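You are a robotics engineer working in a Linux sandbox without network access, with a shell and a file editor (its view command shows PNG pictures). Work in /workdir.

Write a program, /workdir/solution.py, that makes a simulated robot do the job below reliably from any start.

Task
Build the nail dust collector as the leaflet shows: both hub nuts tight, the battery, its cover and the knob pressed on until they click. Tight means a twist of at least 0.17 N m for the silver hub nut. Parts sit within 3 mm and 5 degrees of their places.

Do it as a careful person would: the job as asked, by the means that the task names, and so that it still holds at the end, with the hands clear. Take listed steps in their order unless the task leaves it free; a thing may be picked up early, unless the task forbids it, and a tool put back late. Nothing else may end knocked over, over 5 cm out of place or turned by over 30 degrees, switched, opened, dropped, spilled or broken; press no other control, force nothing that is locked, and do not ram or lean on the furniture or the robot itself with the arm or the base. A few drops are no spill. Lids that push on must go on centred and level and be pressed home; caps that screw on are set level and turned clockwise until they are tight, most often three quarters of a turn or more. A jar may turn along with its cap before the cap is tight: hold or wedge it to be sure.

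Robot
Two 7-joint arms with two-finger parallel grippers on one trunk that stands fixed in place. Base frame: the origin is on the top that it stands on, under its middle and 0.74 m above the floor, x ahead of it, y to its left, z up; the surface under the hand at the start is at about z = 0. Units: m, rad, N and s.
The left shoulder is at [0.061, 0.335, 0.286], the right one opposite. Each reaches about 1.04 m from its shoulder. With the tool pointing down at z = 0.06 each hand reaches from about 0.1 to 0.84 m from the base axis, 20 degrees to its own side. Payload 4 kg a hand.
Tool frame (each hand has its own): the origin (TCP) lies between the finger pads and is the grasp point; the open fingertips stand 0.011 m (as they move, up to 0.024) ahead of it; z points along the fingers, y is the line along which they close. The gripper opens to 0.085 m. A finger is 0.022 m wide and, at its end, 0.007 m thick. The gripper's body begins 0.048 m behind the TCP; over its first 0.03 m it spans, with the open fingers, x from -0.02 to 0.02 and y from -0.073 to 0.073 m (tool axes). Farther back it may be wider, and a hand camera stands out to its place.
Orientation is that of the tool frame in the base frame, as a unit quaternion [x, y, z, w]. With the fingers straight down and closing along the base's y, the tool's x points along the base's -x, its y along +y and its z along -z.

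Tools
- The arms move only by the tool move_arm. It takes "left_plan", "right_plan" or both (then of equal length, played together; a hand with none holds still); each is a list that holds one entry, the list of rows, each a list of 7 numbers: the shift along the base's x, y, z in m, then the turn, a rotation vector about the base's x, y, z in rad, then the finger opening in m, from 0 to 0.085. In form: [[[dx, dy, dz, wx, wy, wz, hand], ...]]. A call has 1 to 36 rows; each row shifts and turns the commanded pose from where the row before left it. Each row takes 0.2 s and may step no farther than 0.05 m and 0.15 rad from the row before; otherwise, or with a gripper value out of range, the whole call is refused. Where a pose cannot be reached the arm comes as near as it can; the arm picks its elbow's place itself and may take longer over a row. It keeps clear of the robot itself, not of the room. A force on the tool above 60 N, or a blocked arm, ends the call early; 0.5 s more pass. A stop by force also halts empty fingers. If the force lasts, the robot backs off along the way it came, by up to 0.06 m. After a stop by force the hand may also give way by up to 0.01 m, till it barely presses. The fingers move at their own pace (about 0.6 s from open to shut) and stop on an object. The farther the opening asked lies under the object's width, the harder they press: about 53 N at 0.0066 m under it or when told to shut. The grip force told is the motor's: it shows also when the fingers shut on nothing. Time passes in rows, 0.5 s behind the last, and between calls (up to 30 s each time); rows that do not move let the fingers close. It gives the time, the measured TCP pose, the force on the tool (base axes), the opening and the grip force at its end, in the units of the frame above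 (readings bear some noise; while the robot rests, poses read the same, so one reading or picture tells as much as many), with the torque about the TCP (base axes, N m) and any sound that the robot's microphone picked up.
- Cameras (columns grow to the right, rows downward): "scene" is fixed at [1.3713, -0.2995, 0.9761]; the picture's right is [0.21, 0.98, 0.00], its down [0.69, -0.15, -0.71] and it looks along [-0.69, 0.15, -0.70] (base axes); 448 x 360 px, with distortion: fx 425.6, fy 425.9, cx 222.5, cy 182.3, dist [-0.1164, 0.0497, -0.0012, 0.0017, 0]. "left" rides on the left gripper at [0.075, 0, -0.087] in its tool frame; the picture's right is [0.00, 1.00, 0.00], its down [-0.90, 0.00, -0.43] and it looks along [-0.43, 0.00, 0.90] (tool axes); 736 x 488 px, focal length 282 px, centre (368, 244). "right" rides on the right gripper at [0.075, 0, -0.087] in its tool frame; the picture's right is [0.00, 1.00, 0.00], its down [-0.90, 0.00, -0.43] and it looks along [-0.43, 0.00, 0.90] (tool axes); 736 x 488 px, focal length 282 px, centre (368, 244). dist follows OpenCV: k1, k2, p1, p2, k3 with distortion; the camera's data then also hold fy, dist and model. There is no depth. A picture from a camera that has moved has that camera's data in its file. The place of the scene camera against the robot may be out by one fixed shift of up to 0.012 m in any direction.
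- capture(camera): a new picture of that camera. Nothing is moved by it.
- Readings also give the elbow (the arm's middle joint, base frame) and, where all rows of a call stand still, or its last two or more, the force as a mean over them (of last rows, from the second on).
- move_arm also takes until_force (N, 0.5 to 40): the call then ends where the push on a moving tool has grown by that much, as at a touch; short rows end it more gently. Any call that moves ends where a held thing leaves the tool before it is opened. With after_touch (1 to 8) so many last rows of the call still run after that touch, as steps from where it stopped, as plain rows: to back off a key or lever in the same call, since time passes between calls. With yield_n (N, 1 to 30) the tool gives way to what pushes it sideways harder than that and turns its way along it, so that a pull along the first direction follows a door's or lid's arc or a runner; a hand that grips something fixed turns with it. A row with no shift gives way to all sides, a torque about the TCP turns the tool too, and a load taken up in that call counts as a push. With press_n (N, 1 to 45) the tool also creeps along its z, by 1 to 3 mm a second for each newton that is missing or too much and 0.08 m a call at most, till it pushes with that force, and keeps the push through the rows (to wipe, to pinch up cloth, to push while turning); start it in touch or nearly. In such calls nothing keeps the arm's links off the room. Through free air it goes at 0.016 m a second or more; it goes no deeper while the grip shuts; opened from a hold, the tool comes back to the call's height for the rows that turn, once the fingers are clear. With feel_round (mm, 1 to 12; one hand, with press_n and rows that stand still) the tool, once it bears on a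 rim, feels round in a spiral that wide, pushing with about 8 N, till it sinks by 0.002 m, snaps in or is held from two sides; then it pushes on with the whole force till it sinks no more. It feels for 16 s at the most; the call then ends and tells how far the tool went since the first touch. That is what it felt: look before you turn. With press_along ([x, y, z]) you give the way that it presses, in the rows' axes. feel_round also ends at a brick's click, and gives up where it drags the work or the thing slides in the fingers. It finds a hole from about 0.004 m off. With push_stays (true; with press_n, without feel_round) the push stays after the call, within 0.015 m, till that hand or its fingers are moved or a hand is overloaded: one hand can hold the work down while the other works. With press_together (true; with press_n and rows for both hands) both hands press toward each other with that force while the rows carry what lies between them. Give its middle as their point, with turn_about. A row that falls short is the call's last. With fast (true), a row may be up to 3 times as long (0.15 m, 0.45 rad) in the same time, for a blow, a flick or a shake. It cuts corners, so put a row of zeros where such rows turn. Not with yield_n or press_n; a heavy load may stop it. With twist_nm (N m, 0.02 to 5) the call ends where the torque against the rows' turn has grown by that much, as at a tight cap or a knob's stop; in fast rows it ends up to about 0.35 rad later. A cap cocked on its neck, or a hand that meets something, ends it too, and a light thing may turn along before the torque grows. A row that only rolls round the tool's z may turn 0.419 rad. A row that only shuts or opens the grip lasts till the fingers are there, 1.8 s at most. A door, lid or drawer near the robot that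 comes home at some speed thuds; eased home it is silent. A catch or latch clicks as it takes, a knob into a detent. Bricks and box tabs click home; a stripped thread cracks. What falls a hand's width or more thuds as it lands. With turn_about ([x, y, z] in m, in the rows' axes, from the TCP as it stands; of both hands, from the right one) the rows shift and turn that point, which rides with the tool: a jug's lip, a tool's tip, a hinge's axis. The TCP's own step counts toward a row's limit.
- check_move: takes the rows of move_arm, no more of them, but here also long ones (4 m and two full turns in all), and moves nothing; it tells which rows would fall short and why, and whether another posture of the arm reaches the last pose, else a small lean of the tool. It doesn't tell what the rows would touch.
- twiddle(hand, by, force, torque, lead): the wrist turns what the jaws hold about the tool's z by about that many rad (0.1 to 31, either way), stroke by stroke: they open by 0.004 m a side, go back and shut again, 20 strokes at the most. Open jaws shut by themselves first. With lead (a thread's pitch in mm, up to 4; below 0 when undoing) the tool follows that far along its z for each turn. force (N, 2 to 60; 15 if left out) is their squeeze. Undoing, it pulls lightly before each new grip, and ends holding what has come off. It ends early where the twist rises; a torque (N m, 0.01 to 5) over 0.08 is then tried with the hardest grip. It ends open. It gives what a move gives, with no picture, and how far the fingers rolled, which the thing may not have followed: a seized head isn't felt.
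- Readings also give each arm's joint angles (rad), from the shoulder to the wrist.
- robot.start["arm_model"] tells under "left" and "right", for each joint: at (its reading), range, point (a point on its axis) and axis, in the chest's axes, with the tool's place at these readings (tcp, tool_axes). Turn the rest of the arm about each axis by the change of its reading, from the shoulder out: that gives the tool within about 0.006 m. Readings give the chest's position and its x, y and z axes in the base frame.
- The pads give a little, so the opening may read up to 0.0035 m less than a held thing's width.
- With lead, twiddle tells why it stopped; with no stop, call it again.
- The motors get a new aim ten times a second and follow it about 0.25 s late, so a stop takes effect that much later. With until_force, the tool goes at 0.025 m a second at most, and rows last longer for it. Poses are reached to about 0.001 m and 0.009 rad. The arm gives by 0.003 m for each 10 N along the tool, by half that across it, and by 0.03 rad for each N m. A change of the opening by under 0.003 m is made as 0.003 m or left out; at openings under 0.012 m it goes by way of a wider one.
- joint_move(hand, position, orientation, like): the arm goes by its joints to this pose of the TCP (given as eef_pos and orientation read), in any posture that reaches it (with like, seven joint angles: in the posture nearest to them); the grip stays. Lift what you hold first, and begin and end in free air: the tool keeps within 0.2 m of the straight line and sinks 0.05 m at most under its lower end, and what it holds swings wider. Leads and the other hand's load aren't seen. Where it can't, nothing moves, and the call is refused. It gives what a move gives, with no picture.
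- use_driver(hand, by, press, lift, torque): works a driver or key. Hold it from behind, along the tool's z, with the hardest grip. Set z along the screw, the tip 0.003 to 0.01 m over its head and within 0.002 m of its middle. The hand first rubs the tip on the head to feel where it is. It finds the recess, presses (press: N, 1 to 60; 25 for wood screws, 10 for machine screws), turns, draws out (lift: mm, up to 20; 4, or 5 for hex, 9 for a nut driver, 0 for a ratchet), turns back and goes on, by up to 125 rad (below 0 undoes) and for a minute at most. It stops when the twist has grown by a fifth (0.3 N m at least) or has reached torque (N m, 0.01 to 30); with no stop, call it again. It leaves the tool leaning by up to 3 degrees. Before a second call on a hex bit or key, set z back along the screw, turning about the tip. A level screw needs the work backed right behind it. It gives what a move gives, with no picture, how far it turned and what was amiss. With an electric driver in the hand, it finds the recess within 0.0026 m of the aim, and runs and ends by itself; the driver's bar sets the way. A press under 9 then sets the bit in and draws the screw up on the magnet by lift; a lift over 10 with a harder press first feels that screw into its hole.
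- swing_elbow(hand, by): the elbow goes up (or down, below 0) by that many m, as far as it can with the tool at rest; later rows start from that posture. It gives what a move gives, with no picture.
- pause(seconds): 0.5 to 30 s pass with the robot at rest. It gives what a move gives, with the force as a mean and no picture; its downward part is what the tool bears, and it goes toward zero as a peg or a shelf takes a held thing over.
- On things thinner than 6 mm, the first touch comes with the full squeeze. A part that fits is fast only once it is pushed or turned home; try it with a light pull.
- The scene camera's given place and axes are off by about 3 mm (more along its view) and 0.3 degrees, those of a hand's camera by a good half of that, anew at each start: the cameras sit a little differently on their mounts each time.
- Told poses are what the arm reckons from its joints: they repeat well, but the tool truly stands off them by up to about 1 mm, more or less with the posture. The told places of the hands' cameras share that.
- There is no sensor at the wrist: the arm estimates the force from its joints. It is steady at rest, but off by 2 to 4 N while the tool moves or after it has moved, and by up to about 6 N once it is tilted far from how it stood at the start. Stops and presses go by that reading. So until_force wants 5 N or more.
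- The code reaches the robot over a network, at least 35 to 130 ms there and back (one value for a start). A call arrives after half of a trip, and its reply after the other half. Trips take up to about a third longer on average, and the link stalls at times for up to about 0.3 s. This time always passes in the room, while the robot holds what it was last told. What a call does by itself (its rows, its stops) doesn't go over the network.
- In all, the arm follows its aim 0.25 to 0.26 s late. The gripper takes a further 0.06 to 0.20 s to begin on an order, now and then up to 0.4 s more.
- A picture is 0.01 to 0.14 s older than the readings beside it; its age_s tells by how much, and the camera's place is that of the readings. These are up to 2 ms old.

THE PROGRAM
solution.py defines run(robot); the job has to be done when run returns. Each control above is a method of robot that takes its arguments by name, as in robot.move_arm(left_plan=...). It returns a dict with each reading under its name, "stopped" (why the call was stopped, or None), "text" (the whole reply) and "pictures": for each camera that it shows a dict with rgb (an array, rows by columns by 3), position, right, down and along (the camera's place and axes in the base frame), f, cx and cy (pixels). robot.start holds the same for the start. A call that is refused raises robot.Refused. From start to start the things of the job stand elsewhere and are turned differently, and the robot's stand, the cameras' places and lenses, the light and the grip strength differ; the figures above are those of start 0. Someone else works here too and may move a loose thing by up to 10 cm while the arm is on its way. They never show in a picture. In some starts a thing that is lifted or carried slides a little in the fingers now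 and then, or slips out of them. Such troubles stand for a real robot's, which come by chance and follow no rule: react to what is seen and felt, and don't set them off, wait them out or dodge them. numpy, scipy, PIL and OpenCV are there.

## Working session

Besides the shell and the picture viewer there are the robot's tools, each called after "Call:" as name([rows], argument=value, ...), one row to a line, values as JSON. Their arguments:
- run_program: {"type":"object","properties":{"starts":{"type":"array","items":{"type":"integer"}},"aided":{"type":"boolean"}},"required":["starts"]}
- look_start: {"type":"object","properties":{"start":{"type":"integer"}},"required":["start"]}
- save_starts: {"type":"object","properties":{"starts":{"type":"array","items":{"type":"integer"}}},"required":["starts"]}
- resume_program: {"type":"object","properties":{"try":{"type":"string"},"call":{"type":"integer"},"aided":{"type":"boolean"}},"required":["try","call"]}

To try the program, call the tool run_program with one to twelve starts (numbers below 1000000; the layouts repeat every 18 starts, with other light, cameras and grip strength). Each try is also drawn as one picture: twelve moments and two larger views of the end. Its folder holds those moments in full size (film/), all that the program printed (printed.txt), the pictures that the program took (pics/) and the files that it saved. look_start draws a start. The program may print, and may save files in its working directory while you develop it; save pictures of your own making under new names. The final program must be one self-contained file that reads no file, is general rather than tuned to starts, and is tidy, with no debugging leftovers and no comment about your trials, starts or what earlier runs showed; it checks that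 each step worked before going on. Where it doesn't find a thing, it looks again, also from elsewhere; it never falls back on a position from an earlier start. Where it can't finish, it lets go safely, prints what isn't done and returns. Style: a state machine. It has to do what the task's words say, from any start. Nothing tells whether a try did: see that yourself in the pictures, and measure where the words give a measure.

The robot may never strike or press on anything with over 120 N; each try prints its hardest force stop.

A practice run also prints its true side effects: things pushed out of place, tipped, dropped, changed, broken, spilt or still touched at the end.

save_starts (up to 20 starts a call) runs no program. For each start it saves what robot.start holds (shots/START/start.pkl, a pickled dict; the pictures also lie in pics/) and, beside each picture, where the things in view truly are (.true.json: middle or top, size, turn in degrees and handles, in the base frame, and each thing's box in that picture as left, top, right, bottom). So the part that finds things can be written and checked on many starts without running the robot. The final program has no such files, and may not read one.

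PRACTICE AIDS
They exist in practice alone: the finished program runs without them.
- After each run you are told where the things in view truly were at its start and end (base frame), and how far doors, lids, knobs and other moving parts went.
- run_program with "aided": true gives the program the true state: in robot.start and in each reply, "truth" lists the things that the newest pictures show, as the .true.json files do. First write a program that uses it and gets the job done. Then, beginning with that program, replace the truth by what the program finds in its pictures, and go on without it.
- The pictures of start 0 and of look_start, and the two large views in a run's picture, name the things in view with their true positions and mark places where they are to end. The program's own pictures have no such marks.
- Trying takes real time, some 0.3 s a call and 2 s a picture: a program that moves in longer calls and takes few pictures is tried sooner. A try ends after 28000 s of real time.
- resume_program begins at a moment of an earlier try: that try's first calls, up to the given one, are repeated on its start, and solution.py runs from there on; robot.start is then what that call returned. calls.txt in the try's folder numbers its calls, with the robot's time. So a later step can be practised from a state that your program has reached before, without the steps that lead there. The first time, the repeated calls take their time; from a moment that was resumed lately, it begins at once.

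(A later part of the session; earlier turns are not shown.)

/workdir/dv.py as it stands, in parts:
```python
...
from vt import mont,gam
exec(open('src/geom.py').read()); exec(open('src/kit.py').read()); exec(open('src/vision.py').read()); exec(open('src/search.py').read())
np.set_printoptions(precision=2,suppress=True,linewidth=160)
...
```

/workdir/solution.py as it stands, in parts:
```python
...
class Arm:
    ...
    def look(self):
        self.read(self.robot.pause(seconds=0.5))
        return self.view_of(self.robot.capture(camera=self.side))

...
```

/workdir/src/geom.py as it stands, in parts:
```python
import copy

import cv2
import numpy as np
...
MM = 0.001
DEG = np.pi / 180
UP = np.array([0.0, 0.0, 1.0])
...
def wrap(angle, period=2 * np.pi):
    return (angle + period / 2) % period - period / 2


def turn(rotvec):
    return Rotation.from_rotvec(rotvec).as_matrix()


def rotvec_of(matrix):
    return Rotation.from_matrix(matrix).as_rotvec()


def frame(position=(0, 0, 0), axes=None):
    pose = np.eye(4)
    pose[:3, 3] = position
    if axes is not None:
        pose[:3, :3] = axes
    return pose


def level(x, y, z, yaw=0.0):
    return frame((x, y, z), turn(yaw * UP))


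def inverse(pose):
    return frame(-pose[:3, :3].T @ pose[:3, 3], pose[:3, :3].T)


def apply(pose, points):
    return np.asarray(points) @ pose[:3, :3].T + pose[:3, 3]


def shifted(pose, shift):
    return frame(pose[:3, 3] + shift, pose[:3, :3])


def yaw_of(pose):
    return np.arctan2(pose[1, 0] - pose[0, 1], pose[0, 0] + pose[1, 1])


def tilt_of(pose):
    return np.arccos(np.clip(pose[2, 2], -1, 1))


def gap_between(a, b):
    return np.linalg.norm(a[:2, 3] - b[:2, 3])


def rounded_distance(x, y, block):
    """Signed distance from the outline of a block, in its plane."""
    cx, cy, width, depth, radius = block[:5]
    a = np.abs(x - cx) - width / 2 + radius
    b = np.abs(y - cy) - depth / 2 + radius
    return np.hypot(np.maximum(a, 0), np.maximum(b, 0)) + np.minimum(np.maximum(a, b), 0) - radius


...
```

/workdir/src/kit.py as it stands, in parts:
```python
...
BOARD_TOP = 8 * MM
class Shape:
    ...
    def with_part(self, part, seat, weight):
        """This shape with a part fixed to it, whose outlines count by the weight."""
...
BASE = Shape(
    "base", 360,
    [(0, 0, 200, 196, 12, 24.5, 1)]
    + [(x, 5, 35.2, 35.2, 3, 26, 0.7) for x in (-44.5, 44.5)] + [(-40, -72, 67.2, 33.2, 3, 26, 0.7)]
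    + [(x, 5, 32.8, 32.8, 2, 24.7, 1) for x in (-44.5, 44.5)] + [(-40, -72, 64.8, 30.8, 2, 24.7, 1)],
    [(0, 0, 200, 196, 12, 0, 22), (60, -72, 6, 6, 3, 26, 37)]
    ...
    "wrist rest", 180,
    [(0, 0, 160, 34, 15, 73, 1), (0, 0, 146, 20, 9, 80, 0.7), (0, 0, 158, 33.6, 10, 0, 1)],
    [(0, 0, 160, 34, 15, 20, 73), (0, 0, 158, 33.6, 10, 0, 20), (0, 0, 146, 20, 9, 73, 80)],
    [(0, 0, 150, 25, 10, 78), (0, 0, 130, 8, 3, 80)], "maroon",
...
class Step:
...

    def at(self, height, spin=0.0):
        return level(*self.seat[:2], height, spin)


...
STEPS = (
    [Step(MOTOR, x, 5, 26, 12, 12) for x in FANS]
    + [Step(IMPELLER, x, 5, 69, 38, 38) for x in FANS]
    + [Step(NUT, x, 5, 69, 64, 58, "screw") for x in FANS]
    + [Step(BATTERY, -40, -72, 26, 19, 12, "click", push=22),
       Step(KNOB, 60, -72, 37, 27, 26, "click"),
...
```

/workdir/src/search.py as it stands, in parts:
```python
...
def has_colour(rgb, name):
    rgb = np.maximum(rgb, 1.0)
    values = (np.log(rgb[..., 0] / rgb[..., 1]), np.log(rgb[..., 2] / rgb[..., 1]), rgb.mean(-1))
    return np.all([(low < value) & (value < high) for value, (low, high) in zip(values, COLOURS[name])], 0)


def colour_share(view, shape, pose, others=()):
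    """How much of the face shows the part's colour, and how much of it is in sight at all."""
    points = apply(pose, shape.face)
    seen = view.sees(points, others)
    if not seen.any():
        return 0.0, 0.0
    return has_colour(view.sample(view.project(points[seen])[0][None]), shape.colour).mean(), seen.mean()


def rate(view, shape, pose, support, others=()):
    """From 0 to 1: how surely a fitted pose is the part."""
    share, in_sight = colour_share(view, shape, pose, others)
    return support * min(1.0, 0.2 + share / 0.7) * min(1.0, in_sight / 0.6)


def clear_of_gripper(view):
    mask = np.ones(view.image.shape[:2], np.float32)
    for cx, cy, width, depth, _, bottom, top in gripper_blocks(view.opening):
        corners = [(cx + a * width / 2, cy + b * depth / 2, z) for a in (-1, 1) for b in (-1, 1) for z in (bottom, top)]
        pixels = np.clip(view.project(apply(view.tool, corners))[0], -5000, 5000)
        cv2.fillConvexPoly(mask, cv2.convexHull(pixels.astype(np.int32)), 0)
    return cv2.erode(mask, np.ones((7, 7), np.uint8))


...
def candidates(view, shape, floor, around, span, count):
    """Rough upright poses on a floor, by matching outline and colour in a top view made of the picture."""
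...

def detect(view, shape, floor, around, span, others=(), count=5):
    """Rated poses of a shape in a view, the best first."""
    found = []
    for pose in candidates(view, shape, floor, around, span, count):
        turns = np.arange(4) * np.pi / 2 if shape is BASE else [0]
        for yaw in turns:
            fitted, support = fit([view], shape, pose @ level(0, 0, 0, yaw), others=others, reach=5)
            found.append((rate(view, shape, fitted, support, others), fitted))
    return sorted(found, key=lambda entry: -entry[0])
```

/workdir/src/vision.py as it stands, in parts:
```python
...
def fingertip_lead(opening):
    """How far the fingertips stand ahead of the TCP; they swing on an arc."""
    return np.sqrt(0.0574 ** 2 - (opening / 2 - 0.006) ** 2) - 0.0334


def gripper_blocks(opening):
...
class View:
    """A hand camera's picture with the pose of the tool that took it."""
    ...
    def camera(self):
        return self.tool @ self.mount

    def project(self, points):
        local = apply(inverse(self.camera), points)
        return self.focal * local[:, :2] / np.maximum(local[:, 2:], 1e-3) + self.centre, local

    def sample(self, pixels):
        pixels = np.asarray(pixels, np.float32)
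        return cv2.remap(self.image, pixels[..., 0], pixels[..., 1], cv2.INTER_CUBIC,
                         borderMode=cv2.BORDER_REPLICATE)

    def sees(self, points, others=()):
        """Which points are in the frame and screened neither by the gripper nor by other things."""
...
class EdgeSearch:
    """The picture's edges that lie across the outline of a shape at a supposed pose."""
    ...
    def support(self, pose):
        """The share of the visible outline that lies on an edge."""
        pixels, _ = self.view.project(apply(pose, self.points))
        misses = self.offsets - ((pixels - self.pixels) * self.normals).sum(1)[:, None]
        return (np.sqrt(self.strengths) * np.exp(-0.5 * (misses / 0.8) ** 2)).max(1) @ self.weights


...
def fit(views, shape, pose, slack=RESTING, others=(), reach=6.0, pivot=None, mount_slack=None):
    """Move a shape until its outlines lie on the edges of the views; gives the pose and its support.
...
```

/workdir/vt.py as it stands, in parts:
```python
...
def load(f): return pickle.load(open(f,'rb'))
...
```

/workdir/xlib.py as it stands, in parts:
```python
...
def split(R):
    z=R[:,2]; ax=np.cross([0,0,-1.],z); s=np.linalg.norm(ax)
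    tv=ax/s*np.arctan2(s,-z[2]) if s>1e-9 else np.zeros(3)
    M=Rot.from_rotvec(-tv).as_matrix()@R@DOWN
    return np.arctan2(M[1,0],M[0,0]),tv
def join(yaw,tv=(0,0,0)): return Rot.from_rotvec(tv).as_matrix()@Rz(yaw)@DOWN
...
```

View /workdir/v/a.png

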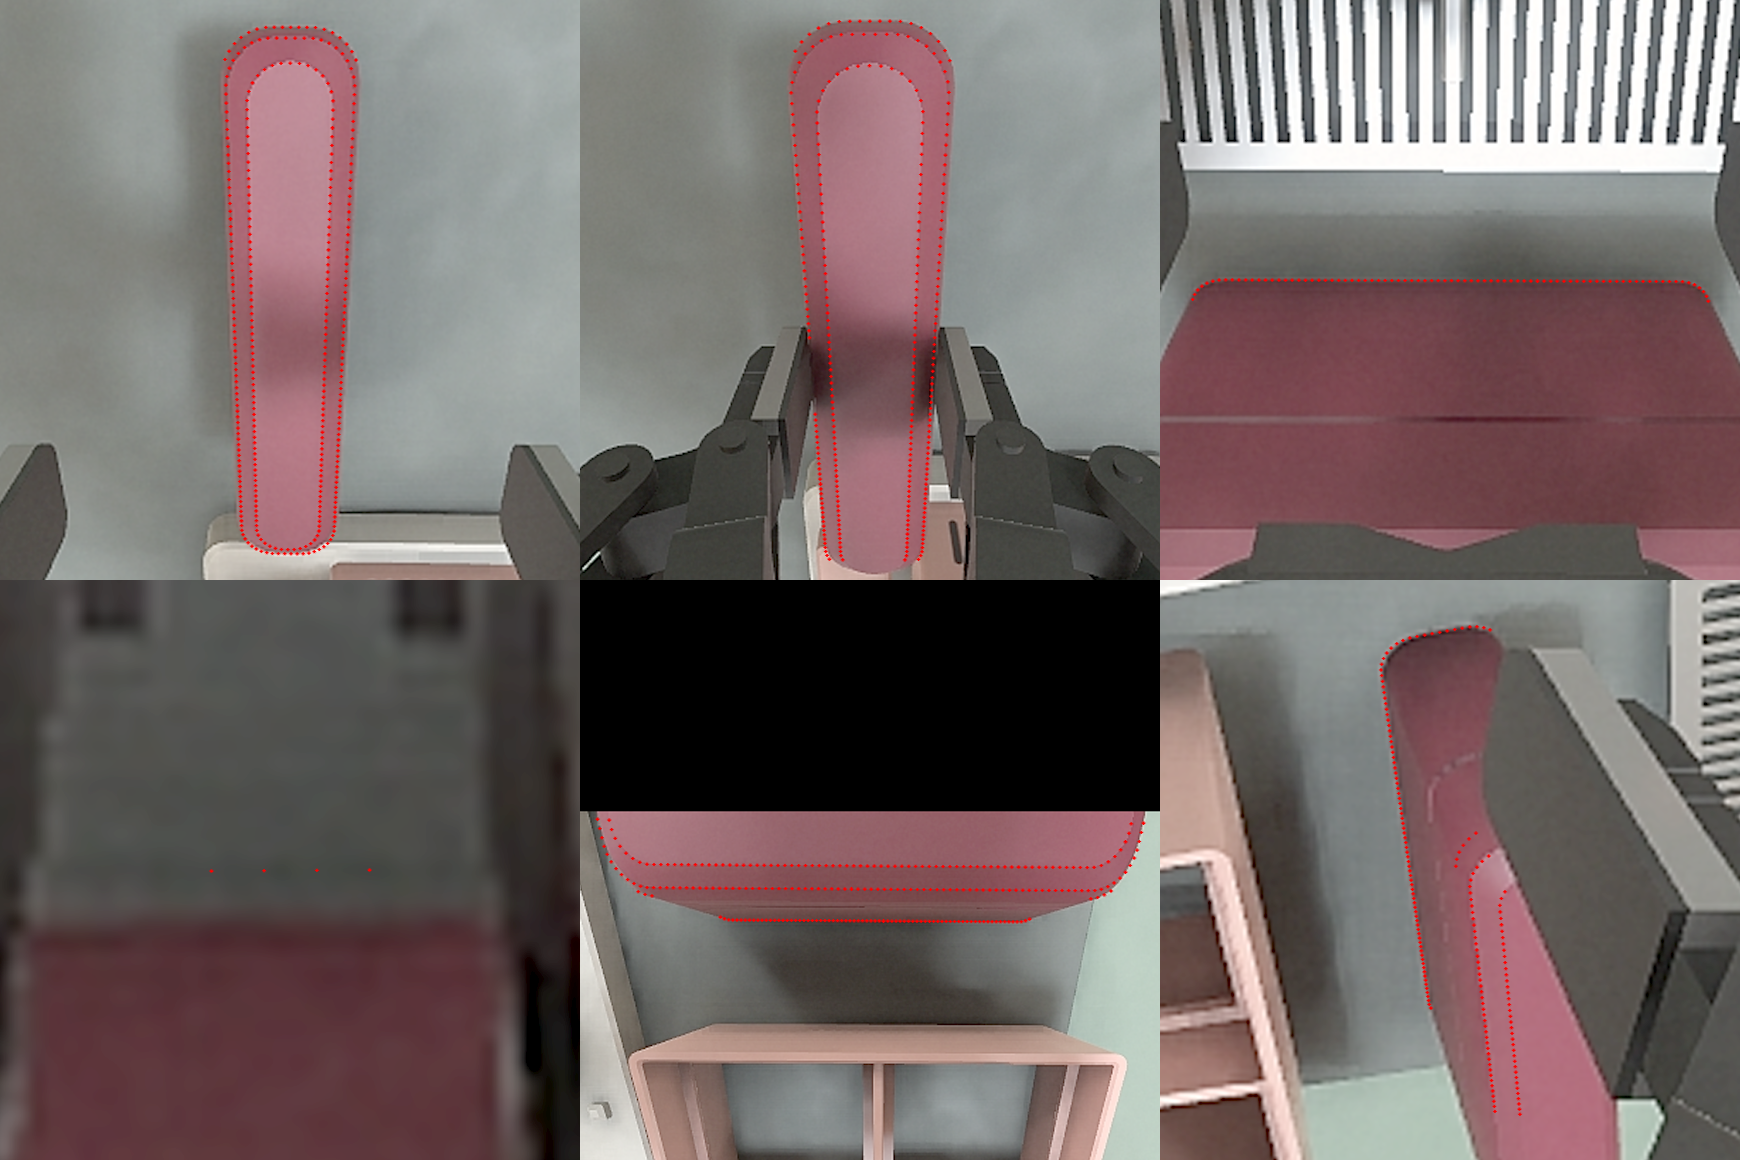

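```bash
cd /workdir; cp -r src src_old2; python - <<'E'
import re
def sub(f,a,b):
    s=open(f).read(); assert s.count(a)==1,(f,a,s.count(a)); open(f,'w').write(s.replace(a,b))
sub('src/geom.py','import copy\n','import copy\nfrom collections import Counter\n')
sub('src/geom.py','''def yaw_of(pose):''','''def at_height(pose, z):
    return shifted(pose, (z - pose[2, 3]) * UP)


def yaw_of(pose):''')
sub('src/geom.py','''def rounded_distance''','''def is_near(a, b, distance, angle):
    between = inverse(a) @ b
    return np.linalg.norm(between[:3, 3]) < distance and np.linalg.norm(rotvec_of(between[:3, :3])) < angle


def rounded_distance''')
sub('src/kit.py','''    [(0, 0, 160, 34, 15, 73, 1), (0, 0, 146, 20, 9, 80, 0.7), (0, 0, 158, 33.6, 10, 0, 1)],
    [(0, 0, 160, 34, 15, 20, 73), (0, 0, 158, 33.6, 10, 0, 20), (0, 0, 146, 20, 9, 73, 80)],''','''    [(0, 0, 160, 34, 12, 72, 1), (0, 0, 156, 30.4, 11, 76.6, 0.4), (0, 0, 145.8, 20, 9, 80, 1),
     (0, 0, 158, 34, 10, 0, 1)],
    [(0, 0, 160, 34, 12, 20, 72), (0, 0, 158, 34, 10, 0, 20), (0, 0, 145.8, 20, 9, 72, 80)],''')
sub('src/kit.py','''    def at(self, height, spin=0.0):
        return level(*self.seat[:2], height, spin)
''','''    def place(self, base, pose, height):
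        """The pose over the seat that a part reaches from its own with the least turn."""
        spin, period = yaw_of(inverse(base) @ pose), self.shape.period
        return base @ level(*self.seat[:2], height, spin - wrap(spin, period) if period else spin)
''')
s=open('src/search.py').read()
a=s.index('def colour_share'); b=s.index('def clear_of_gripper')
s=s[:a]+'''def rate(views, shape, pose, others=()):
    """How surely a part is at a pose, from 0 to 1, and how much of it the views show between them."""
    face, total, sight = apply(pose, shape.face), 0.0, 0.0
    for view in views:
        seen = view.sees(face, others)
        search = EdgeSearch(view, shape, pose, others, 2.5)
        if seen.any() and len(search.points) >= 8:
            colour = has_colour(view.sample(view.project(face[seen])[0][None]), shape.colour).mean()
            total += seen.mean() * search.support(pose) / search.weights.sum() * min(1.0, 0.2 + colour / 0.7)
            sight += seen.mean()
    return total / max(sight, 0.5), sight


'''+s[b:]
a=s.index('def detect')
s=s[:a]+'''def detect(views, shape, floor, around, span, others=()):
    """Rated poses of a shape that stands on a floor and is none of the other things, the best first."""
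    found = []
    for view in views:
        for rough in candidates(view, shape, floor, around, span, 5):
            if overlaps(shape, rough, others) or any(is_same(shape, rough, pose) for _, pose in found):
                continue
            for yaw in np.arange(4) * np.pi / 2 if shape.period > np.pi else [0]:
                pose = fit([view], shape, rough @ level(0, 0, 0, yaw), others=others, reach=5)[0]
                if len(views) > 1 and rate([view], shape, pose, others)[0] > 0.3:
                    pose = fit(views, shape, pose, others=others, reach=3)[0]
                found.append((rate(views, shape, pose, others)[0], pose))
    return sorted(found, key=lambda entry: -entry[0])


def is_same(shape, a, b):
    turned = abs(wrap(yaw_of(a) - yaw_of(b), shape.period)) if shape.period else 0.0
    return gap_between(a, b) < 3 * MM and turned * shape.radius < 3 * MM


def overlaps(shape, pose, others):
    points = shape.footprint[::3] * np.array([0.8, 0.4, 0.0])[:, None, None]
    return clearance(apply(pose, points.reshape(-1, 3) + 3 * MM * UP), others) < 0
'''
open('src/search.py','w').write(s)
E
cat > src/arm.py <<'E'

# ---------------------------------------------------------------- the arm

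OPEN = 85 * MM
WRIST = 0.31
STILL = np.zeros(6)
FLIP = np.diag([1.0, -1.0, -1.0])
MOUNT = frame((0.075, 0, -0.0875), turn((0, -25.48 * DEG, 0)) @ turn(90 * DEG * UP))


def tool_pose(position, heading, lean=0.0):
    """The tool pointing down with its camera towards the heading, leaning about its closing axis."""
    return frame(position, turn(heading * UP) @ FLIP @ turn((0, lean, 0)))


def heading_and_lean(tool):
    axis = np.cross(-UP, tool[:3, 2])
    size = np.linalg.norm(axis)
    tilt = axis / max(size, 1e-9) * np.arctan2(size, -tool[2, 2])
    upright = turn(-tilt) @ tool[:3, :3]
    return np.arctan2(upright[1, 0], upright[0, 0]), upright.T @ tilt


class Arm:
    """One arm with its gripper and camera."""

    def __init__(self, robot, side):
        self.robot, self.side = robot, side
        self.sense = 1 if side == "right" else -1
        first_joint = robot.start["arm_model"][side]["point"][0]
        self.shoulder = np.multiply(first_joint, (1, 1, 0)) + robot.start["chest position"]
        self.opening, self.mount, self.sounds = OPEN, MOUNT, ""
        self.read(robot.start)

    def read(self, reply):
        axes = Rotation.from_quat(reply[self.side + "_orientation"]).as_matrix()
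        self.tool = frame(reply[self.side + "_eef_pos"], axes)
        self.force = np.array(reply[self.side + "_force"])
        self.width = reply[self.side + "_gripper_width"]
        self.joints = reply[self.side + "_joint angles"]
        self.sounds += str(reply.get("heard") or "")
        return reply

    def view_of(self, reply):
        return View(reply["pictures"][self.side], self.tool, self.mount, self.width)

    def look(self):
        self.read(self.robot.pause(seconds=0.5))
        return self.view_of(self.read(self.robot.capture(camera=self.side)))

    def wrist(self, tool):
        return tool[:3, 3] - WRIST * tool[:3, 2] - self.shoulder

    def reaches(self, tool, lift=0.0):
        wrist = self.wrist(tool)
        return np.linalg.norm(wrist) > 0.29 and np.linalg.norm(wrist + lift * UP) < 0.712

    def bearing(self, tool):
        return np.arctan2(*self.wrist(tool)[1::-1])

    def roll(self, tool):
        """The last joint's turn: zero where the camera is on the side away from the shoulder."""
        return wrap(heading_and_lean(tool)[0] - self.bearing(tool))

    def upright(self, position):
        return tool_pose(position, self.bearing(tool_pose(position, 0)))

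    def vantage(self, point, distance, roll):
        """A pose from which the camera sees a point; points far off or close by call for a lean."""
        bearing = self.bearing(tool_pose(point, 0))
        to_point = self.mount[:3, 3] + distance * turn((0, -13 * DEG, 0)) @ UP
        for lean in np.array([0, 10, -10, 20, -20, 30, -30, 40]) * DEG:
            axes = turn(lean * np.array([np.sin(bearing), -np.cos(bearing), 0])) @ turn((bearing + roll) * UP) @ FLIP
            goal = frame(point - axes @ to_point, axes)
            if self.reaches(goal):
                return goal
        return None

    def play(self, steps, **options):
        """Run steps of shift and turn; tells whether they ran to their end."""
        rows = [[*map(float, step), float(self.opening)] for step in steps]
        for first in range(0, len(rows), 36):
            plan = {self.side + "_plan": [rows[first:first + 36]]}
            if self.read(self.robot.move_arm(**plan, **options))["stopped"]:
                return False
        return True

    def way_to(self, goal, pace):
        """The poses on the way to a goal, turning the way round that the last joint has room for."""
        (heading, lean), (last_heading, last_lean) = heading_and_lean(self.tool), heading_and_lean(goal)
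        sweep = wrap(last_heading - heading)
        roll = self.sense * self.joints[6] + sweep - wrap(self.bearing(goal) - self.bearing(self.tool))
        sweep -= 2 * np.pi * np.round(roll / (2 * np.pi))
        shift = goal[:3, 3] - self.tool[:3, 3]
        count = int(1 + max(np.linalg.norm(shift) / pace, np.hypot(sweep, np.linalg.norm(last_lean - lean)) / 0.14))
        return [frame(self.tool[:3, 3] + share * shift,
                      turn((heading + share * sweep) * UP) @ FLIP @ turn(lean + share * (last_lean - lean)))
                for share in np.linspace(0, 1, count + 1)]

    def steps_to(self, goal, pace):
        way = self.way_to(goal, pace)
        return [np.r_[b[:3, 3] - a[:3, 3], rotvec_of(b[:3, :3] @ a[:3, :3].T)] for a, b in zip(way, way[1:])]

    def move(self, goal, pace=0.04, **options):
        return self.play(self.steps_to(goal, pace), **options)

    def slide(self, shift, pace=0.02, **options):
        count = int(1 + np.linalg.norm(shift) / pace)
        return self.play([np.r_[np.divide(shift, count), 0, 0, 0]] * count, **options)

    def settle(self, goal, tolerance):
        """Close in on a pose in small steps, against the friction of the joints."""
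        for gain in (1.0, 0.7, 0.6, 0.5):
            shift, twist = goal[:3, 3] - self.tool[:3, 3], rotvec_of(goal[:3, :3] @ self.tool[:3, :3].T)
            if np.linalg.norm(shift * (1, 1, 0.5)) < tolerance and np.linalg.norm(twist) < 20 * tolerance:
                break
            if not self.play([gain * step for step in self.steps_to(goal, 0.01)] + [STILL] * 2):
                return False
        return True

    def lower(self, goal, force, pace=0.005):
        """Go to a pose until something resists; a stop that doesn't repeat was noise."""
        for _ in range(4):
            before = self.tool[2, 3]
            if self.move(goal, pace, until_force=force) or before - self.tool[2, 3] < 1.5 * MM:
                break

    def grip(self, opening):
        self.opening = float(np.clip(opening, 0, OPEN))
        self.play([STILL] * 2)

    def take_posture(self, goal):
        """Go to a pose with the elbow up and the joints near the middle of their ranges."""
        like = [self.sense * self.bearing(goal), 0.5, 0.0, 1.3, 0.0, 1.3, self.sense * self.roll(goal)]
        self.read(self.robot.joint_move(
            hand=self.side, position=goal[:3, 3].tolist(),
            orientation=Rotation.from_matrix(goal[:3, :3]).as_quat().tolist(), like=[float(q) for q in like]))
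E
cat > src/plan.py <<'E'

# ---------------------------------------------------------------- choosing grasps and ways

LEANS = np.array([0, 4, -4, 8, -8, 12, -12, 16, -16, 20, -20, 25, -25]) * DEG
CAMERA_BLOCK = (0.06, 0, 0.08, 0.06, 0, -0.13, -0.068)


def gripper_points(opening):
    points = []
    for cx, cy, width, depth, _, back, front in gripper_blocks(opening) + [CAMERA_BLOCK]:
        spans = ((cx - width / 2, cx + width / 2), (cy - depth / 2, cy + depth / 2))
        xs, ys = np.meshgrid(*(np.linspace(a, b, 2 + int((b - a) / 0.008)) for a, b in spans))
        points += [np.c_[xs.ravel(), ys.ravel(), np.full(xs.size, z)] for z in (front, (front + back) / 2)]
    return np.vstack(points)


def offsets(points, obstacles):
    """For each block of the obstacles: how far the points near it lie beside it and above it."""
    for shape, pose in obstacles:
        local = apply(inverse(pose), points)
        local = local[np.hypot(local[:, 0], local[:, 1]) < shape.radius + 0.02]
        for block in shape.solids if len(local) else ():
            yield rounded_distance(local[:, 0], local[:, 1], block), local[:, 2] - block[6]


def clearance(points, obstacles):
    """The least distance from points, and all above them, to things that stand on the board."""
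    return min((np.maximum(aside, above).min() for aside, above in offsets(points, obstacles)), default=1.0)


def headroom(points, obstacles):
    """How high points pass over the things that lie near them."""
    return min((above[aside < 15 * MM].min(initial=1.0) for aside, above in offsets(points, obstacles)), default=1.0)


def strain(arm, tool, opening, obstacles):
    """The cost of working at a tool pose; infinite where the arm or the fingers have no room."""
    roll = abs(arm.roll(tool))
    if roll > 2.2 or not arm.reaches(tool, lift=0.07):
        return np.inf
    room = clearance(apply(tool, gripper_points(opening)), obstacles)
    return 0.1 * roll ** 2 + (max(0, 8 * MM - room) / (4 * MM)) ** 2 if room > 1 * MM else np.inf


class Grasp:
    """The tool's pose on a part, with the width between the pads there."""

    def __init__(self, grip, spin, lean):
        x, y, tip, heading, width, cost = grip
        axes = tool_pose((0, 0, 0), heading * DEG, lean)[:3, :3]
        self.width = width * MM
        tips = np.array([x, y, tip + 11 * abs(np.sin(lean))]) * MM
        self.tool = level(0, 0, 0, spin) @ frame(tips - fingertip_lead(self.width) * axes[:, 2], axes)
        self.cost = cost + abs(lean) / (8 * DEG)
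        self.ajar = min(self.width + 12 * MM, OPEN)


def plan_grasp(arm, shape, pose, seat, obstacles):
    """The grasp that suits both the part's place and its seat, or None."""
    spins = np.arange(0, 2 * np.pi - 1e-6, shape.period or 15 * DEG)
    grasps = [Grasp((x, y, tip, heading + half, width, cost), spin, lean)
              for x, y, tip, heading, width, cost in shape.grips
              for half in ((0, 180) if x or y else (0,)) for spin in spins for lean in LEANS]
    best, best_cost = None, np.inf
    for grasp in sorted(grasps, key=lambda grasp: grasp.cost):
        cost = grasp.cost
        for place in (pose, seat):
            if cost < best_cost:
                cost += strain(arm, place @ grasp.tool, grasp.ajar, obstacles)
        if cost < best_cost:
            best, best_cost = grasp, cost
    return best
E
grep -n -A14 "capture" runs/010_start0/log.txt | head -40; grep -h "^stopped" runs/0*/log.txt | sed 's/row [0-9]*/row N/' | sort | uniq -c
```

```text
323:--- 248 capture {'camera': 'right'}
324-taken
325---- 249 move_arm {'right_plan': (3, [0.0638, -0.0616, -0.0015, 0.0023, -0.0016, -0.1714], 0.036)}
326-time_s: 668.1
327-right_eef_pos: [0.5233, -0.1448, 0.1303]
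328-right_orientation: [0.982, 0.19, -0.001, 0.0]
329-right_force: [-0.4, 1.3, 0.8]
330-right_ft_torque: [-0.2, -0.08, -0.15]
331-right_gripper_width: 0.0356
332-right_gripper_force: 0.0
333-right_joint angles: [0.347, 0.628, -0.047, 1.58, 0.035, 0.935, -0.024]
334-right_elbow: [0.294, -0.251, 0.626]
335-right joints allow a turn about the tool's z of: [3.84, -3.84]
336---- 250 move_arm {'right_plan': (1, [0.0007, 0.0, -0.0186, 0.0004, -0.002, -0.0025], 0.036)}
337-time_s: 668.8
--
801:--- 289 capture {'camera': 'right'}
802-taken
803---- 290 move_arm {'right_plan': (2, [0.0, 0.0, 0.0385, 0.0, 0.0, 0.0], 0.085)}
804-time_s: 732.1
805-right_eef_pos: [0.5236, -0.1449, 0.1708]
806-right_orientation: [0.994, -0.109, 0.003, 0.0]
807-right_force: [-0.4, 1.9, -0.3]
808-right_ft_torque: [-0.24, -0.01, -0.22]
809-right_gripper_width: 0.0851
810-right_gripper_force: 0.0
811-right_joint angles: [0.457, 0.567, 0.122, 1.539, -0.072, 1.033, -0.536]
812-right_elbow: [0.266, -0.2351, 0.64]
813-right joints allow a turn about the tool's z of: [3.316, -4.538]
814---- 291 move_arm {'right_plan': (8, [0.1434, 0.1359, -0.0008, -0.0023, 0.0053, 1.0387], 0.085)}
815-time_s: 734.4
--
847:--- 294 capture {'camera': 'right'}
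848-taken
849---- 295 move_arm {'right_plan': (2, [0.0, 0.0, 0.0, 0.0, 0.0, 0.0], 0.076)}
850-time_s: 738.3
851-right_eef_pos: [0.6673, -0.0089, 0.1014]
852-right_orientation: [0.917, 0.399, 0.001, 0.0]
853-right_force: [0.4, 2.6, 1.2]
854-right_mean force: [0.34, 2.58, 1.29]
     30 stopped in row N (right hand): the force on the tool changed by as much as was asked; the commanded pose now lies on the row's line, as far along as the tool got
      2 stopped in row N (right hand): the torque grew by the amount asked; the commanded pose is now the measured one
      8 stopped: the twist at the wrist rose to the torque asked for
```

```bash
cd /workdir; python - <<'E'
def sub(f,a,b):
    s=open(f).read(); assert s.count(a)==1,(f,a,s.count(a)); open(f,'w').write(s.replace(a,b))
sub('src/arm.py','self.view_of(self.read(self.robot.capture(camera=self.side)))','self.view_of(self.robot.capture(camera=self.side))')
s=open('src/arm.py').read()
a=s.index('    def lower'); b=s.index('    def grip')
s=s[:a]+'''    def lower(self, goal, force, pace=0.005, beyond=0.0):
        """Go down to a pose, or beyond it, until something resists; tells how far above it that was."""
        for _ in range(4):
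            before = self.tool[2, 3]
            self.move(shifted(goal, -beyond * UP), pace, until_force=force)
            if min(self.tool[2, 3] - goal[2, 3], before - self.tool[2, 3]) < 1.5 * MM:
                break
        return self.tool[2, 3] - goal[2, 3]

'''+s[b:]
open('src/arm.py','w').write(s)
E
cat > src/job.py <<'E'

# ---------------------------------------------------------------- the job

SAFE_HEIGHT = 0.40
LIKELY = 0.45
HOVER = 12 * MM
NUT_TORQUE = 0.3
VISITS = 12
ROUND_THE_BASE = [(-0.22, -0.06, 0), (0.0, -0.14, 0), (0.23, -0.06, 0)]
FARTHER_OUT = [(-0.36, -0.06, 0), (-0.16, -0.26, 0), (0.16, -0.26, 0), (0.38, -0.06, 0), (0.0, 0.0, 0)]


class Stuck(Exception):
    """The job can't go on."""


class Job:
    """A state machine: each state is a method that returns the next one.

    Things are pairs of a shape and its pose. A held part's pose is kept in the tool's frame.
    """

    def __init__(self, robot):
        self.robot = robot
        self.arms = [Arm(robot, side) for side in ("left", "right")]
        self.first_views = [arm.view_of(robot.start) for arm in self.arms]
        self.arm = self.base = self.part = self.grasp = self.held = self.bias = self.last_seen = None
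        self.assembly, self.loose = BASE, []
        self.done, self.visits = 0, Counter()

    def run(self, state):
        while state:
            self.visits[state.__name__] += 1
            try:
                if self.visits[state.__name__] > VISITS:
                    raise Stuck(f"too many tries to {state.__name__.replace('_', ' ')}")
                state = state()
            except (Stuck, self.robot.Refused) as trouble:
                return self.give_up(trouble)

    @property
    def step(self):
        return STEPS[self.done]

    def things(self, but=None):
        return [(self.assembly, self.base)] + [thing for thing in self.loose if thing is not but]

    def forget(self, part):
        self.loose = [thing for thing in self.loose if thing is not part]
        self.last_seen = part[1][:3, 3]

    # ------------------------------------------------------------ getting about

    def travel(self, goal):
        """Go to a pose from above: empty over everything, loaded just over what lies on the way."""
        arm = self.arm
        if self.held is None:
            height = max(pose[2, 3] + shape.top for shape, pose in self.things()) + 0.045
        else:
            points = np.vstack([gripper_points(arm.width), apply(self.held, self.step.shape.footprint)])
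            swept = np.vstack([apply(at_height(pose, 0), points) for pose in arm.way_to(goal, 0.015)])
            height = HOVER - headroom(swept, self.things())
        over_goal = at_height(goal, max(height, goal[2, 3]))
        return ((arm.tool[2, 3] > height - 2 * MM or arm.move(at_height(arm.tool, height), 0.015))
                and arm.move(over_goal, 0.04 if self.held is None else 0.025)
                and (goal[2, 3] >= height or self.held is not None or arm.move(goal, 0.02)))

    def look_at(self, point, distance, rolls):
        views = []
        for roll in rolls:
            goal = self.arm.vantage(point, distance, roll)
            if goal is not None:
                self.travel(goal)
                views.append(self.arm.look())
        return views

    def rise(self, arm):
        """Lift a hand over everything on the table, drawing it in where the arm is stretched."""
        arm.slide(max(0.0, 0.25 - arm.tool[2, 3]) * UP)
        outward = (arm.tool[:3, 3] - arm.shoulder) * (1, 1, 0)
        outward *= np.clip(np.linalg.norm(outward), 0.3, 0.5) / np.linalg.norm(outward)
        arm.move(frame(arm.shoulder * (1, 1, 0) + outward + SAFE_HEIGHT * UP, arm.tool[:3, :3]))

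    # ------------------------------------------------------------ finding the base and the parts

    def sweep(self):
        yield self.first_views
        for arm in self.arms:
            self.rise(arm)
        for reach, side in ((0.45, 0.15), (0.6, 0.3), (0.3, 0.35)):
            for arm in self.arms:
                arm.take_posture(arm.upright((reach, -side * arm.sense, SAFE_HEIGHT)))
            yield [arm.look() for arm in self.arms]

    def find_base(self):
        for views in self.sweep():
            found = [entry for view in views for entry in detect([view], BASE, BOARD_TOP, (0.5, 0), 0.5)]
            rating, self.base = max(found, key=lambda entry: entry[0], default=(0, None))
            if rating > LIKELY:
                return self.take_position
        raise Stuck("the base is nowhere to be seen")

    def take_position(self):
        """The arm nearer to the base does the work; the other one keeps out of its way."""
        self.first_views = []
        self.arm, idle = sorted(self.arms, key=lambda arm: np.linalg.norm(self.base[:3, 3] - arm.shoulder))
        for arm in (idle, self.arm):
            self.rise(arm)
        idle.take_posture(idle.upright((0.33, -0.5 * idle.sense, SAFE_HEIGHT)))
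        self.arm.take_posture(self.arm.upright(self.base[:3, 3] * (1, 1, 0) + 0.33 * UP))
        return self.calibrate

    def calibrate(self):
        """Look at the base from all round, which gives both its pose and the camera's place on the hand."""
        found = detect([self.arm.look()], BASE, BOARD_TOP, self.base[:2, 3], 0.2)
        if not found or found[0][0] < LIKELY:
            return self.find_base
        self.base = found[0][1]
        middle = apply(self.base, BASE.top * UP)
        views = [view for distance, roll in ((0.22, 1.7), (0.16, 0.6), (0.22, -0.6), (0.16, -1.7))
                 for view in self.look_at(middle, distance, [roll])]
        self.base, _ = fit(views, BASE, self.base, reach=10, mount_slack=[3 * MM] * 3 + [0.5 * DEG] * 3)
        if len(views) < 3 or min(rate([view], BASE, self.base)[0] for view in views) < LIKELY:
            return self.calibrate
        self.arm.mount = views[0].mount
        return self.survey

    def track_base(self, view, load=()):
        """Follow the base, which may creep or be moved; tells whether it was seen."""
        others = self.loose + list(load)
        pose, support = fit([view], self.assembly, self.base, others=others, reach=4)
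        if support < 0.55:
            found = detect([view], self.assembly, BOARD_TOP, self.base[:2, 3], 0.13, load)
            support, pose = found[0] if found else (0, None)
        if support >= 0.55:
            self.base = pose
        return support >= 0.55

    def missing(self):
        return Counter(step.shape for step in STEPS[self.done:]) - Counter(shape for shape, _ in self.loose)

    def recheck(self, views):
        """Drop the parts that the views show to be gone from their places; tells whether all are there."""
        count = len(self.loose)
        for part in list(self.loose):
            others = self.things(but=part)
            rating, sight = rate(views, *part, others)
            if sight > 0.7 and rating < LIKELY:
                pose = fit(views, *part, others=others, reach=5)[0]
                if rate(views, part[0], pose, others)[0] < 0.6 * LIKELY:
                    self.forget(part)
        return len(self.loose) == count

    def take_stock(self, views, around, span):
        """Add the missing parts that the views show, the large ones first since they hide the small."""
        for floor in (BOARD_TOP, BOARD_TOP + 26 * MM, 0.0):
            for shape in sorted(self.missing(), key=lambda shape: -shape.radius * shape.top):
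                for rating, pose in detect(views, shape, floor, around, span, self.things()):
                    if rating > LIKELY and shape in self.missing() and not overlaps(shape, pose, self.things()):
                        self.loose.append((shape, pose))

    def survey(self):
        """Look for the missing parts: where one was last seen, then round the base, then farther out."""
        self.arm.opening = OPEN
        rounds = [apply(self.base, ROUND_THE_BASE), apply(self.base, FARTHER_OUT)]
        if self.last_seen is not None:
            rounds.insert(0, [self.last_seen * (1, 1, 0)])
        roll = 0.5 + 0.3 * (self.visits["survey"] % 3)
        for points in rounds:
            views = [view for point in points for view in self.look_at(point, 0.29, (roll, -roll))]
            self.recheck(views)
            self.take_stock(views, np.mean(points, 0), 0.2 + np.ptp(points, axis=0).max() / 2)
            if not self.missing():
                break
        if all(shape is not self.step.shape for shape, _ in self.loose):
            raise Stuck(f"the {self.step.shape.name} is nowhere to be seen")
        return self.approach

    # ------------------------------------------------------------ fetching a part

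    def approach(self):
        """Hover over the next part and see exactly where it lies."""
        arm, step, plans = self.arm, self.step, []
        for part in self.loose:
            if part[0] is step.shape:
                grasp = plan_grasp(arm, *part, step.place(self.base, part[1], step.stop), self.things(but=part))
                plans += [(part, grasp)] if grasp else []
        if not plans:
            if step.shape in self.missing():
                return self.survey
            raise Stuck(f"there is no way to grasp the {step.shape.name}")
        part, self.grasp = min(plans, key=lambda plan: plan[1].cost + 5 * gap_between(plan[0][1], self.base))
        arm.opening = self.grasp.ajar
        self.travel(shifted(part[1] @ self.grasp.tool, 0.06 * UP))
        view, others = arm.look(), self.things(but=part)
        pose = fit([view], *part, others=others, reach=7)[0]
        self.forget(part)
        if rate([view], step.shape, pose, others)[0] < LIKELY:
            return self.survey
        self.part = (step.shape, pose)
        self.loose.append(self.part)
        if not self.recheck([view]):
            return self.survey
        return self.pick if gap_between(pose, part[1]) < 6 * MM else self.approach

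    def pick(self):
        """Grip the part, and see how it sits in the fingers while it still rests on the board."""
        arm, (shape, pose) = self.arm, self.part
        goal = pose @ self.grasp.tool
        arm.move(at_height(goal, arm.tool[2, 3]))
        if arm.lower(goal, 8) < 2.5 * MM:
            arm.settle(goal, 0.8 * MM)
            arm.grip(self.grasp.width - 7 * MM)
            view, others = arm.look(), self.things(but=self.part)
            resting, support = fit([view], shape, pose, others=others, reach=4)
            if self.is_holding() and support > LIKELY and gap_between(resting, pose) < 4 * MM:
                self.forget(self.part)
                self.held = inverse(view.tool) @ resting
                self.bias = inverse(self.fit_held(view, self.held)[0]) @ self.held
                return self.carry
            arm.grip(self.grasp.ajar)
        arm.slide(0.04 * UP)
        return self.approach

    def is_holding(self):
        return abs(self.arm.width - self.grasp.width) < 2.5 * MM

    def fit_held(self, view, guess):
        """A part can slide along the pads and swing between them."""
        shape = self.step.shape
        slack = np.array([3 * MM, 1 * MM, 3 * MM, 1 * DEG, 4 * DEG, (1 if shape.period else 0.01) * DEG])
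        pose, support = fit([view], shape, view.tool @ guess, slack, reach=5, pivot=inverse(guess) @ frame(0.015 * UP))
        return inverse(view.tool) @ pose, support

    def track_held(self, view):
        """Follow the part in the fingers; tells whether it was seen there."""
        guess, pads = self.held @ inverse(self.bias), frame(0.015 * UP)
        held, support = self.fit_held(view, guess)
        if support < 0.6:
            slips = [pads @ frame((x * MM, 0, z * MM), turn((0, swing * DEG, 0))) @ inverse(pads)
                     for x in (-4, 0, 4) for z in (0, 6) for swing in (-14, -7, 0, 7, 14)]
            held, support = max((self.fit_held(view, slip @ guess) for slip in slips), key=lambda entry: entry[1])
        if support > LIKELY:
            self.held = held @ self.bias
        return support > LIKELY

    def tool_at(self, height):
        """The tool's pose that holds the part level over its seat."""
        return self.step.place(self.base, self.arm.tool @ self.held, height) @ inverse(self.held)

    def carry(self):
        self.travel(self.tool_at(self.step.entry + HOVER))
        return self.align if self.is_holding() else self.recover

    def recover(self):
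        """The part has left the fingers."""
        print(f"the {self.step.shape.name} slipped out")
        self.last_seen, self.held = self.arm.tool[:3, 3], None
        self.arm.slide(0.05 * UP)
        return self.survey

    def set_back(self):
        """Put the part down where it lay."""
        goal = self.part[1] @ inverse(self.held)
        self.travel(shifted(goal, HOVER * UP))
        self.arm.lower(goal, 8, 0.003, beyond=3 * MM)
        self.let_go()
        self.last_seen = self.part[1][:3, 3]
        return self.survey

    def let_go(self):
        self.held = None
        self.arm.grip(self.grasp.ajar)
        self.arm.slide(0.04 * UP)

    # ------------------------------------------------------------ fitting a part

    def align(self):
        """See the part and its seat in one picture, and bring the one over the other."""
        arm = self.arm
        view = arm.look()
        if not self.is_holding():
            return self.recover
        if not self.track_held(view):
            return self.set_back
        if not self.track_base(view, [(self.step.shape, view.tool @ self.held)]):
            arm.move(at_height(arm.tool, min(arm.tool[2, 3] + 0.05, 0.25)))
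            return self.align
        goal = self.tool_at(self.step.entry + HOVER)
        if gap_between(goal, arm.tool) > 10 * MM:
            return self.carry
        if is_near(goal, arm.tool, 8 * MM, 2 * DEG):
            return self.insert
        arm.move(at_height(goal, max(goal[2, 3], arm.tool[2, 3])), 0.01)
        arm.lower(goal, 8)
        return self.align

    def insert(self):
        arm, step = self.arm, self.step
        arm.settle(self.tool_at(step.entry + 2.5 * MM), 0.35 * MM)
        goal = at_height(arm.tool, self.tool_at(step.stop)[2, 3])
        engaged = min(5 * MM, 0.55 * (step.entry - step.stop))
        short = arm.lower(goal, step.push, 0.002, beyond=0 if step.finish == "sink" else 6 * MM)
        if short > engaged and self.visits["insert"] > 1 and self.is_holding():
            arm.play([STILL] * 5, press_n=10, feel_round=min(self.visits["insert"], 4), press_along=[0, 0, -1])
            short = arm.lower(goal, step.push, 0.002)
        if not self.is_holding():
            return self.recover
        if short > engaged:
            arm.move(at_height(arm.tool, self.tool_at(step.entry + HOVER)[2, 3]), 0.01)
            return self.align
        self.let_go()
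        return {"screw": self.screw, "click": self.press, "sink": self.press, None: self.inspect}[step.finish]

    def over_seat(self, height):
        """The upright tool with its fingertips at a height over the seat, turned as the part was gripped."""
        tips = apply(self.base, np.r_[self.step.seat[:2], height])
        return tool_pose(tips + fingertip_lead(self.arm.opening) * UP, heading_and_lean(self.arm.tool)[0])

    def touch_top(self):
        """Feel with the shut fingertips how far the part stands above its home."""
        arm, step = self.arm, self.step
        arm.grip(0)
        goal = self.over_seat(step.seat[2] + step.shape.top)
        arm.move(at_height(goal, max(arm.tool[2, 3], goal[2, 3] + step.stop - step.seat[2] + 4 * MM)), 0.01)
        arm.settle(at_height(goal, arm.tool[2, 3]), 0.8 * MM)
        return arm.lower(goal, 6, 0.002, beyond=5 * MM)

    def press(self):
        """Push harder bit by bit, giving way sideways so that the base stays put, until the part clicks."""
        arm, clicks = self.arm, self.step.finish == "click"
        self.touch_top()
        for _ in range(20):
            if "snap" in arm.sounds or arm.force[2] > (52 if clicks else 12):
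                break
            arm.play([np.r_[0.12 * MM * arm.force[:2], -2 * MM, 0, 0, 0], STILL, STILL])
        arm.slide((0.35 * MM * max(arm.force[2], 0) + 8 * MM) * UP, 0.01)
        home = self.touch_top() < 1.5 * MM
        arm.slide(0.03 * UP)
        unheard = clicks and "snap" not in arm.sounds
        return self.inspect if home and not unheard or self.visits["press"] >= 3 else self.press

    def turn_nut(self, by):
        """Take the nut afresh and turn it; tells how far it went and whether it came up tight."""
        arm = self.arm
        arm.grip(self.grasp.ajar)
        goal = arm.upright(self.over_seat(self.step.seat[2] + 2.5 * MM)[:3, 3])
        arm.move(at_height(goal, max(goal[2, 3], arm.tool[2, 3])), 0.01)
        arm.lower(goal, 8)
        arm.settle(goal, 0.6 * MM)
        reply = arm.read(self.robot.twiddle(hand=arm.side, by=by, force=15, torque=NUT_TORQUE, lead=np.sign(by)))
        return abs(reply["fingers rolled"]), "torque asked for" in str(reply["stopped"])

    def screw(self):
        """Run the nut down. It is tight when it twice resists the torque, the second time without turning."""
        rolled, tight = self.turn_nut(13.0)
        if not tight or rolled > 0.2:
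            return self.screw
        self.arm.slide(0.02 * UP)
        home = self.touch_top() < 1.5 * MM
        self.arm.slide(0.02 * UP)
        if home:
            return self.inspect
        self.turn_nut(-13.0)
        return self.screw

    def inspect(self):
        """See that the part sits in its place before it counts as fitted."""
        arm, step = self.arm, self.step
        seat = step.place(self.base, self.part[1], step.seat[2])
        arm.opening = OPEN
        self.travel(shifted(seat @ self.grasp.tool, 0.06 * UP))
        view = arm.look()
        self.track_base(view, [(step.shape, seat)])
        seat = step.place(self.base, seat, step.seat[2])
        pose, support = fit([view], step.shape, seat, others=self.loose, reach=4)
        turned = abs(wrap(yaw_of(pose) - yaw_of(seat))) if step.shape.period else 0.0
        if support < LIKELY or gap_between(pose, seat) > 2.5 * MM or turned > 4 * DEG:
            raise Stuck(f"the {step.shape.name} doesn't sit in its place")
        print(f"step {self.done + 1}: {step.shape.name} fitted")
        self.assembly = self.assembly.with_part(step.shape, step.seat, step.weight)
        self.done, self.visits, arm.sounds = self.done + 1, Counter(), ""
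        return self.approach if self.done < len(STEPS) else self.withdraw

    # ------------------------------------------------------------ ending

    def withdraw(self):
        self.rise(self.arm)
        print("the dust collector is built")

    def give_up(self, trouble):
        print(f"stopped: {trouble}")
        print("not done:", ", ".join(step.shape.name for step in STEPS[self.done:]))
        if self.arm is None:
            return
        try:
            if self.held is not None:
                self.set_back()
            self.rise(self.arm)
        except self.robot.Refused as refusal:
            print(f"the hand couldn't be drawn back: {refusal}")


def run(robot):
    job = Job(robot)
    job.run(job.find_base)
E
cat > devtail.py <<'E'


# ================================================================ development tail
import pickle, time, os, traceback
np.set_printoptions(precision=2, suppress=True, linewidth=170)
SHAPES = {s.name: s for s in [BASE] + [st.shape for st in STEPS]}
def P(pose): return np.r_[pose[:3,3]/MM, np.degrees(yaw_of(pose)), np.degrees(tilt_of(pose))]
class Spy:
    def __init__(s, r, n=0): s.r=r; s.start=r.start; s.n=n; s.Refused=r.Refused; s.log=open('log.txt','w'); s.idle='none'; s.t=0
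    def __getattr__(s, k):
        f=getattr(s.r,k)
        def g(**kw):
            s.n+=1
            s.log.write(f"--- {s.n} {k} { {a:(b if 'plan' not in a else (len(b[0]),np.round(np.sum(b[0],0)[:6],4).tolist(),round(b[0][-1][6],4))) for a,b in kw.items()} }\n")
            r=f(**kw); s.last=r; s.t=r.get('time_s',s.t)
            s.log.write('\n'.join(l for l in r['text'].split('\n') if not l.startswith((s.idle,'chest')) and 'elbow' not in l and 'allow' not in l)+'\n'); s.log.flush()
            for l in r['text'].split('\n'):
                if not l.startswith(('left','right','chest','time_s','taken','strokes')) and 'changed by as much as was asked' not in l: print('      !',s.n,l[:170])
            return r
        return g
_depth=[0]
def _quiet(f):
    def g(*a,**k):
        _depth[0]+=1
        try: return f(*a,**k)
        finally: _depth[0]-=1
    return g
_fit,_detect,_look,_lower=fit,_quiet(detect),Arm.look,Arm.lower
def fit(views,shape,pose,*a,**k):
    p,s=_fit(views,shape,pose,*a,**k)
    if not _depth[0]: print('    fit',shape.name,round(s,2),P(inverse(pose)@p))
    return p,s
def detect(views,shape,floor,*a,**k):
    t=time.time(); F=_detect(views,shape,floor,*a,**k)
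    print('    detect',shape.name,floor,round(time.time()-t,1),'s',[(round(float(r),2),*np.round(P(p)[[0,1,3]]).astype(int).tolist()) for r,p in F[:5]]); return F
def look(self):
    v=_look(self); n=self.robot.n; print('    look',n)
    d=dict(v.__dict__); d['image']=v.image.astype(np.uint8)
    j=JOB[0]; pickle.dump(dict(view=d,state=STATE[0],done=j.done,base=j.base,held=j.held,bias=j.bias,part=j.part and (j.part[0].name,j.part[1]),loose=[(s.name,p) for s,p in j.loose],truth=self.robot.last.get('truth')),open(f'v{n:04d}.pkl','wb'))
    return v
def lower(self,goal,*a,**k):
    r=_lower(self,goal,*a,**k); print('    lower',round(r/MM,1),self.force,(self.tool[:2,3]-goal[:2,3])/MM); return r
Arm.look,Arm.lower=look,lower
JOB,STATE=[None],[None]
def _save(j,name):
    d={k:v for k,v in j.__dict__.items() if k not in ('robot','arms','arm','assembly','loose','part','grasp','first_views')}
    d.update(arms=[{a:b for a,b in arm.__dict__.items() if a!='robot'} for arm in j.arms],arm=j.arm and j.arms.index(j.arm),loose=[(s.name,p) for s,p in j.loose],part=j.part and (j.part[0].name,j.part[1]),grasp=j.grasp and j.grasp.__dict__,state=name,n=j.robot.n)
    pickle.dump(d,open(f's{j.robot.n:04d}.pkl','wb'))
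def _load(robot,f):
    d=pickle.load(open(f,'rb')); j=Job.__new__(Job); j.__dict__.update(d); j.robot=Spy(robot,d['n']); j.first_views=[]; j.arms=[]
    for a in d['arms']:
        arm=Arm.__new__(Arm); arm.__dict__.update(a); arm.robot=j.robot; j.arms.append(arm)
    j.arm=j.arms[d['arm']]; j.loose=[(SHAPES[n],p) for n,p in d['loose']]; j.assembly=BASE
    for st in STEPS[:j.done]: j.assembly=j.assembly.with_part(st.shape,st.seat,st.weight)
    if d['part']: j.part=next((t for t in j.loose if np.array_equal(t[1],d['part'][1])),(SHAPES[d['part'][0]],d['part'][1]))
    if d['grasp']: j.grasp=Grasp.__new__(Grasp); j.grasp.__dict__.update(d['grasp'])
    return j,getattr(j,d['state'])
RESUME,UNTIL=None,99
def run(robot):
    T0=time.time()
    if RESUME: job,state=_load(robot,RESUME); job.visits[state.__name__]-=1
    else: job=Job(Spy(robot)); state=job.find_base
    JOB[0]=job
    def wrapped(state):
        def g():
            STATE[0]=state.__name__
            if job.arm: job.robot.idle='left' if job.arm.side=='right' else 'right'
            print(f'== {job.done} {state.__name__} call {job.robot.n} t {job.robot.t} real {time.time()-T0:.0f}',flush=True); _save(job,state.__name__)
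            if job.done>=UNTIL: return None
            n=state(); return n and wrapped(n)
        g.__name__=state.__name__; return g
    try: job.run(wrapped(state))
    except Exception: print(traceback.format_exc())
E
cat > build.sh <<'E'
#!/bin/bash
# build.sh [final | dev [python lines to append]]
cd /workdir
cat src/geom.py src/kit.py src/vision.py src/search.py src/arm.py src/plan.py src/job.py > final.py
if [ "$1" = final ]; then cp final.py solution.py; else cat final.py devtail.py > solution.py; echo "$2" >> solution.py; fi
python -c "import solution" && wc -l final.py
E
chmod +x build.sh; ./build.sh dev "UNTIL=1"
```

```text
1135 final.py
```

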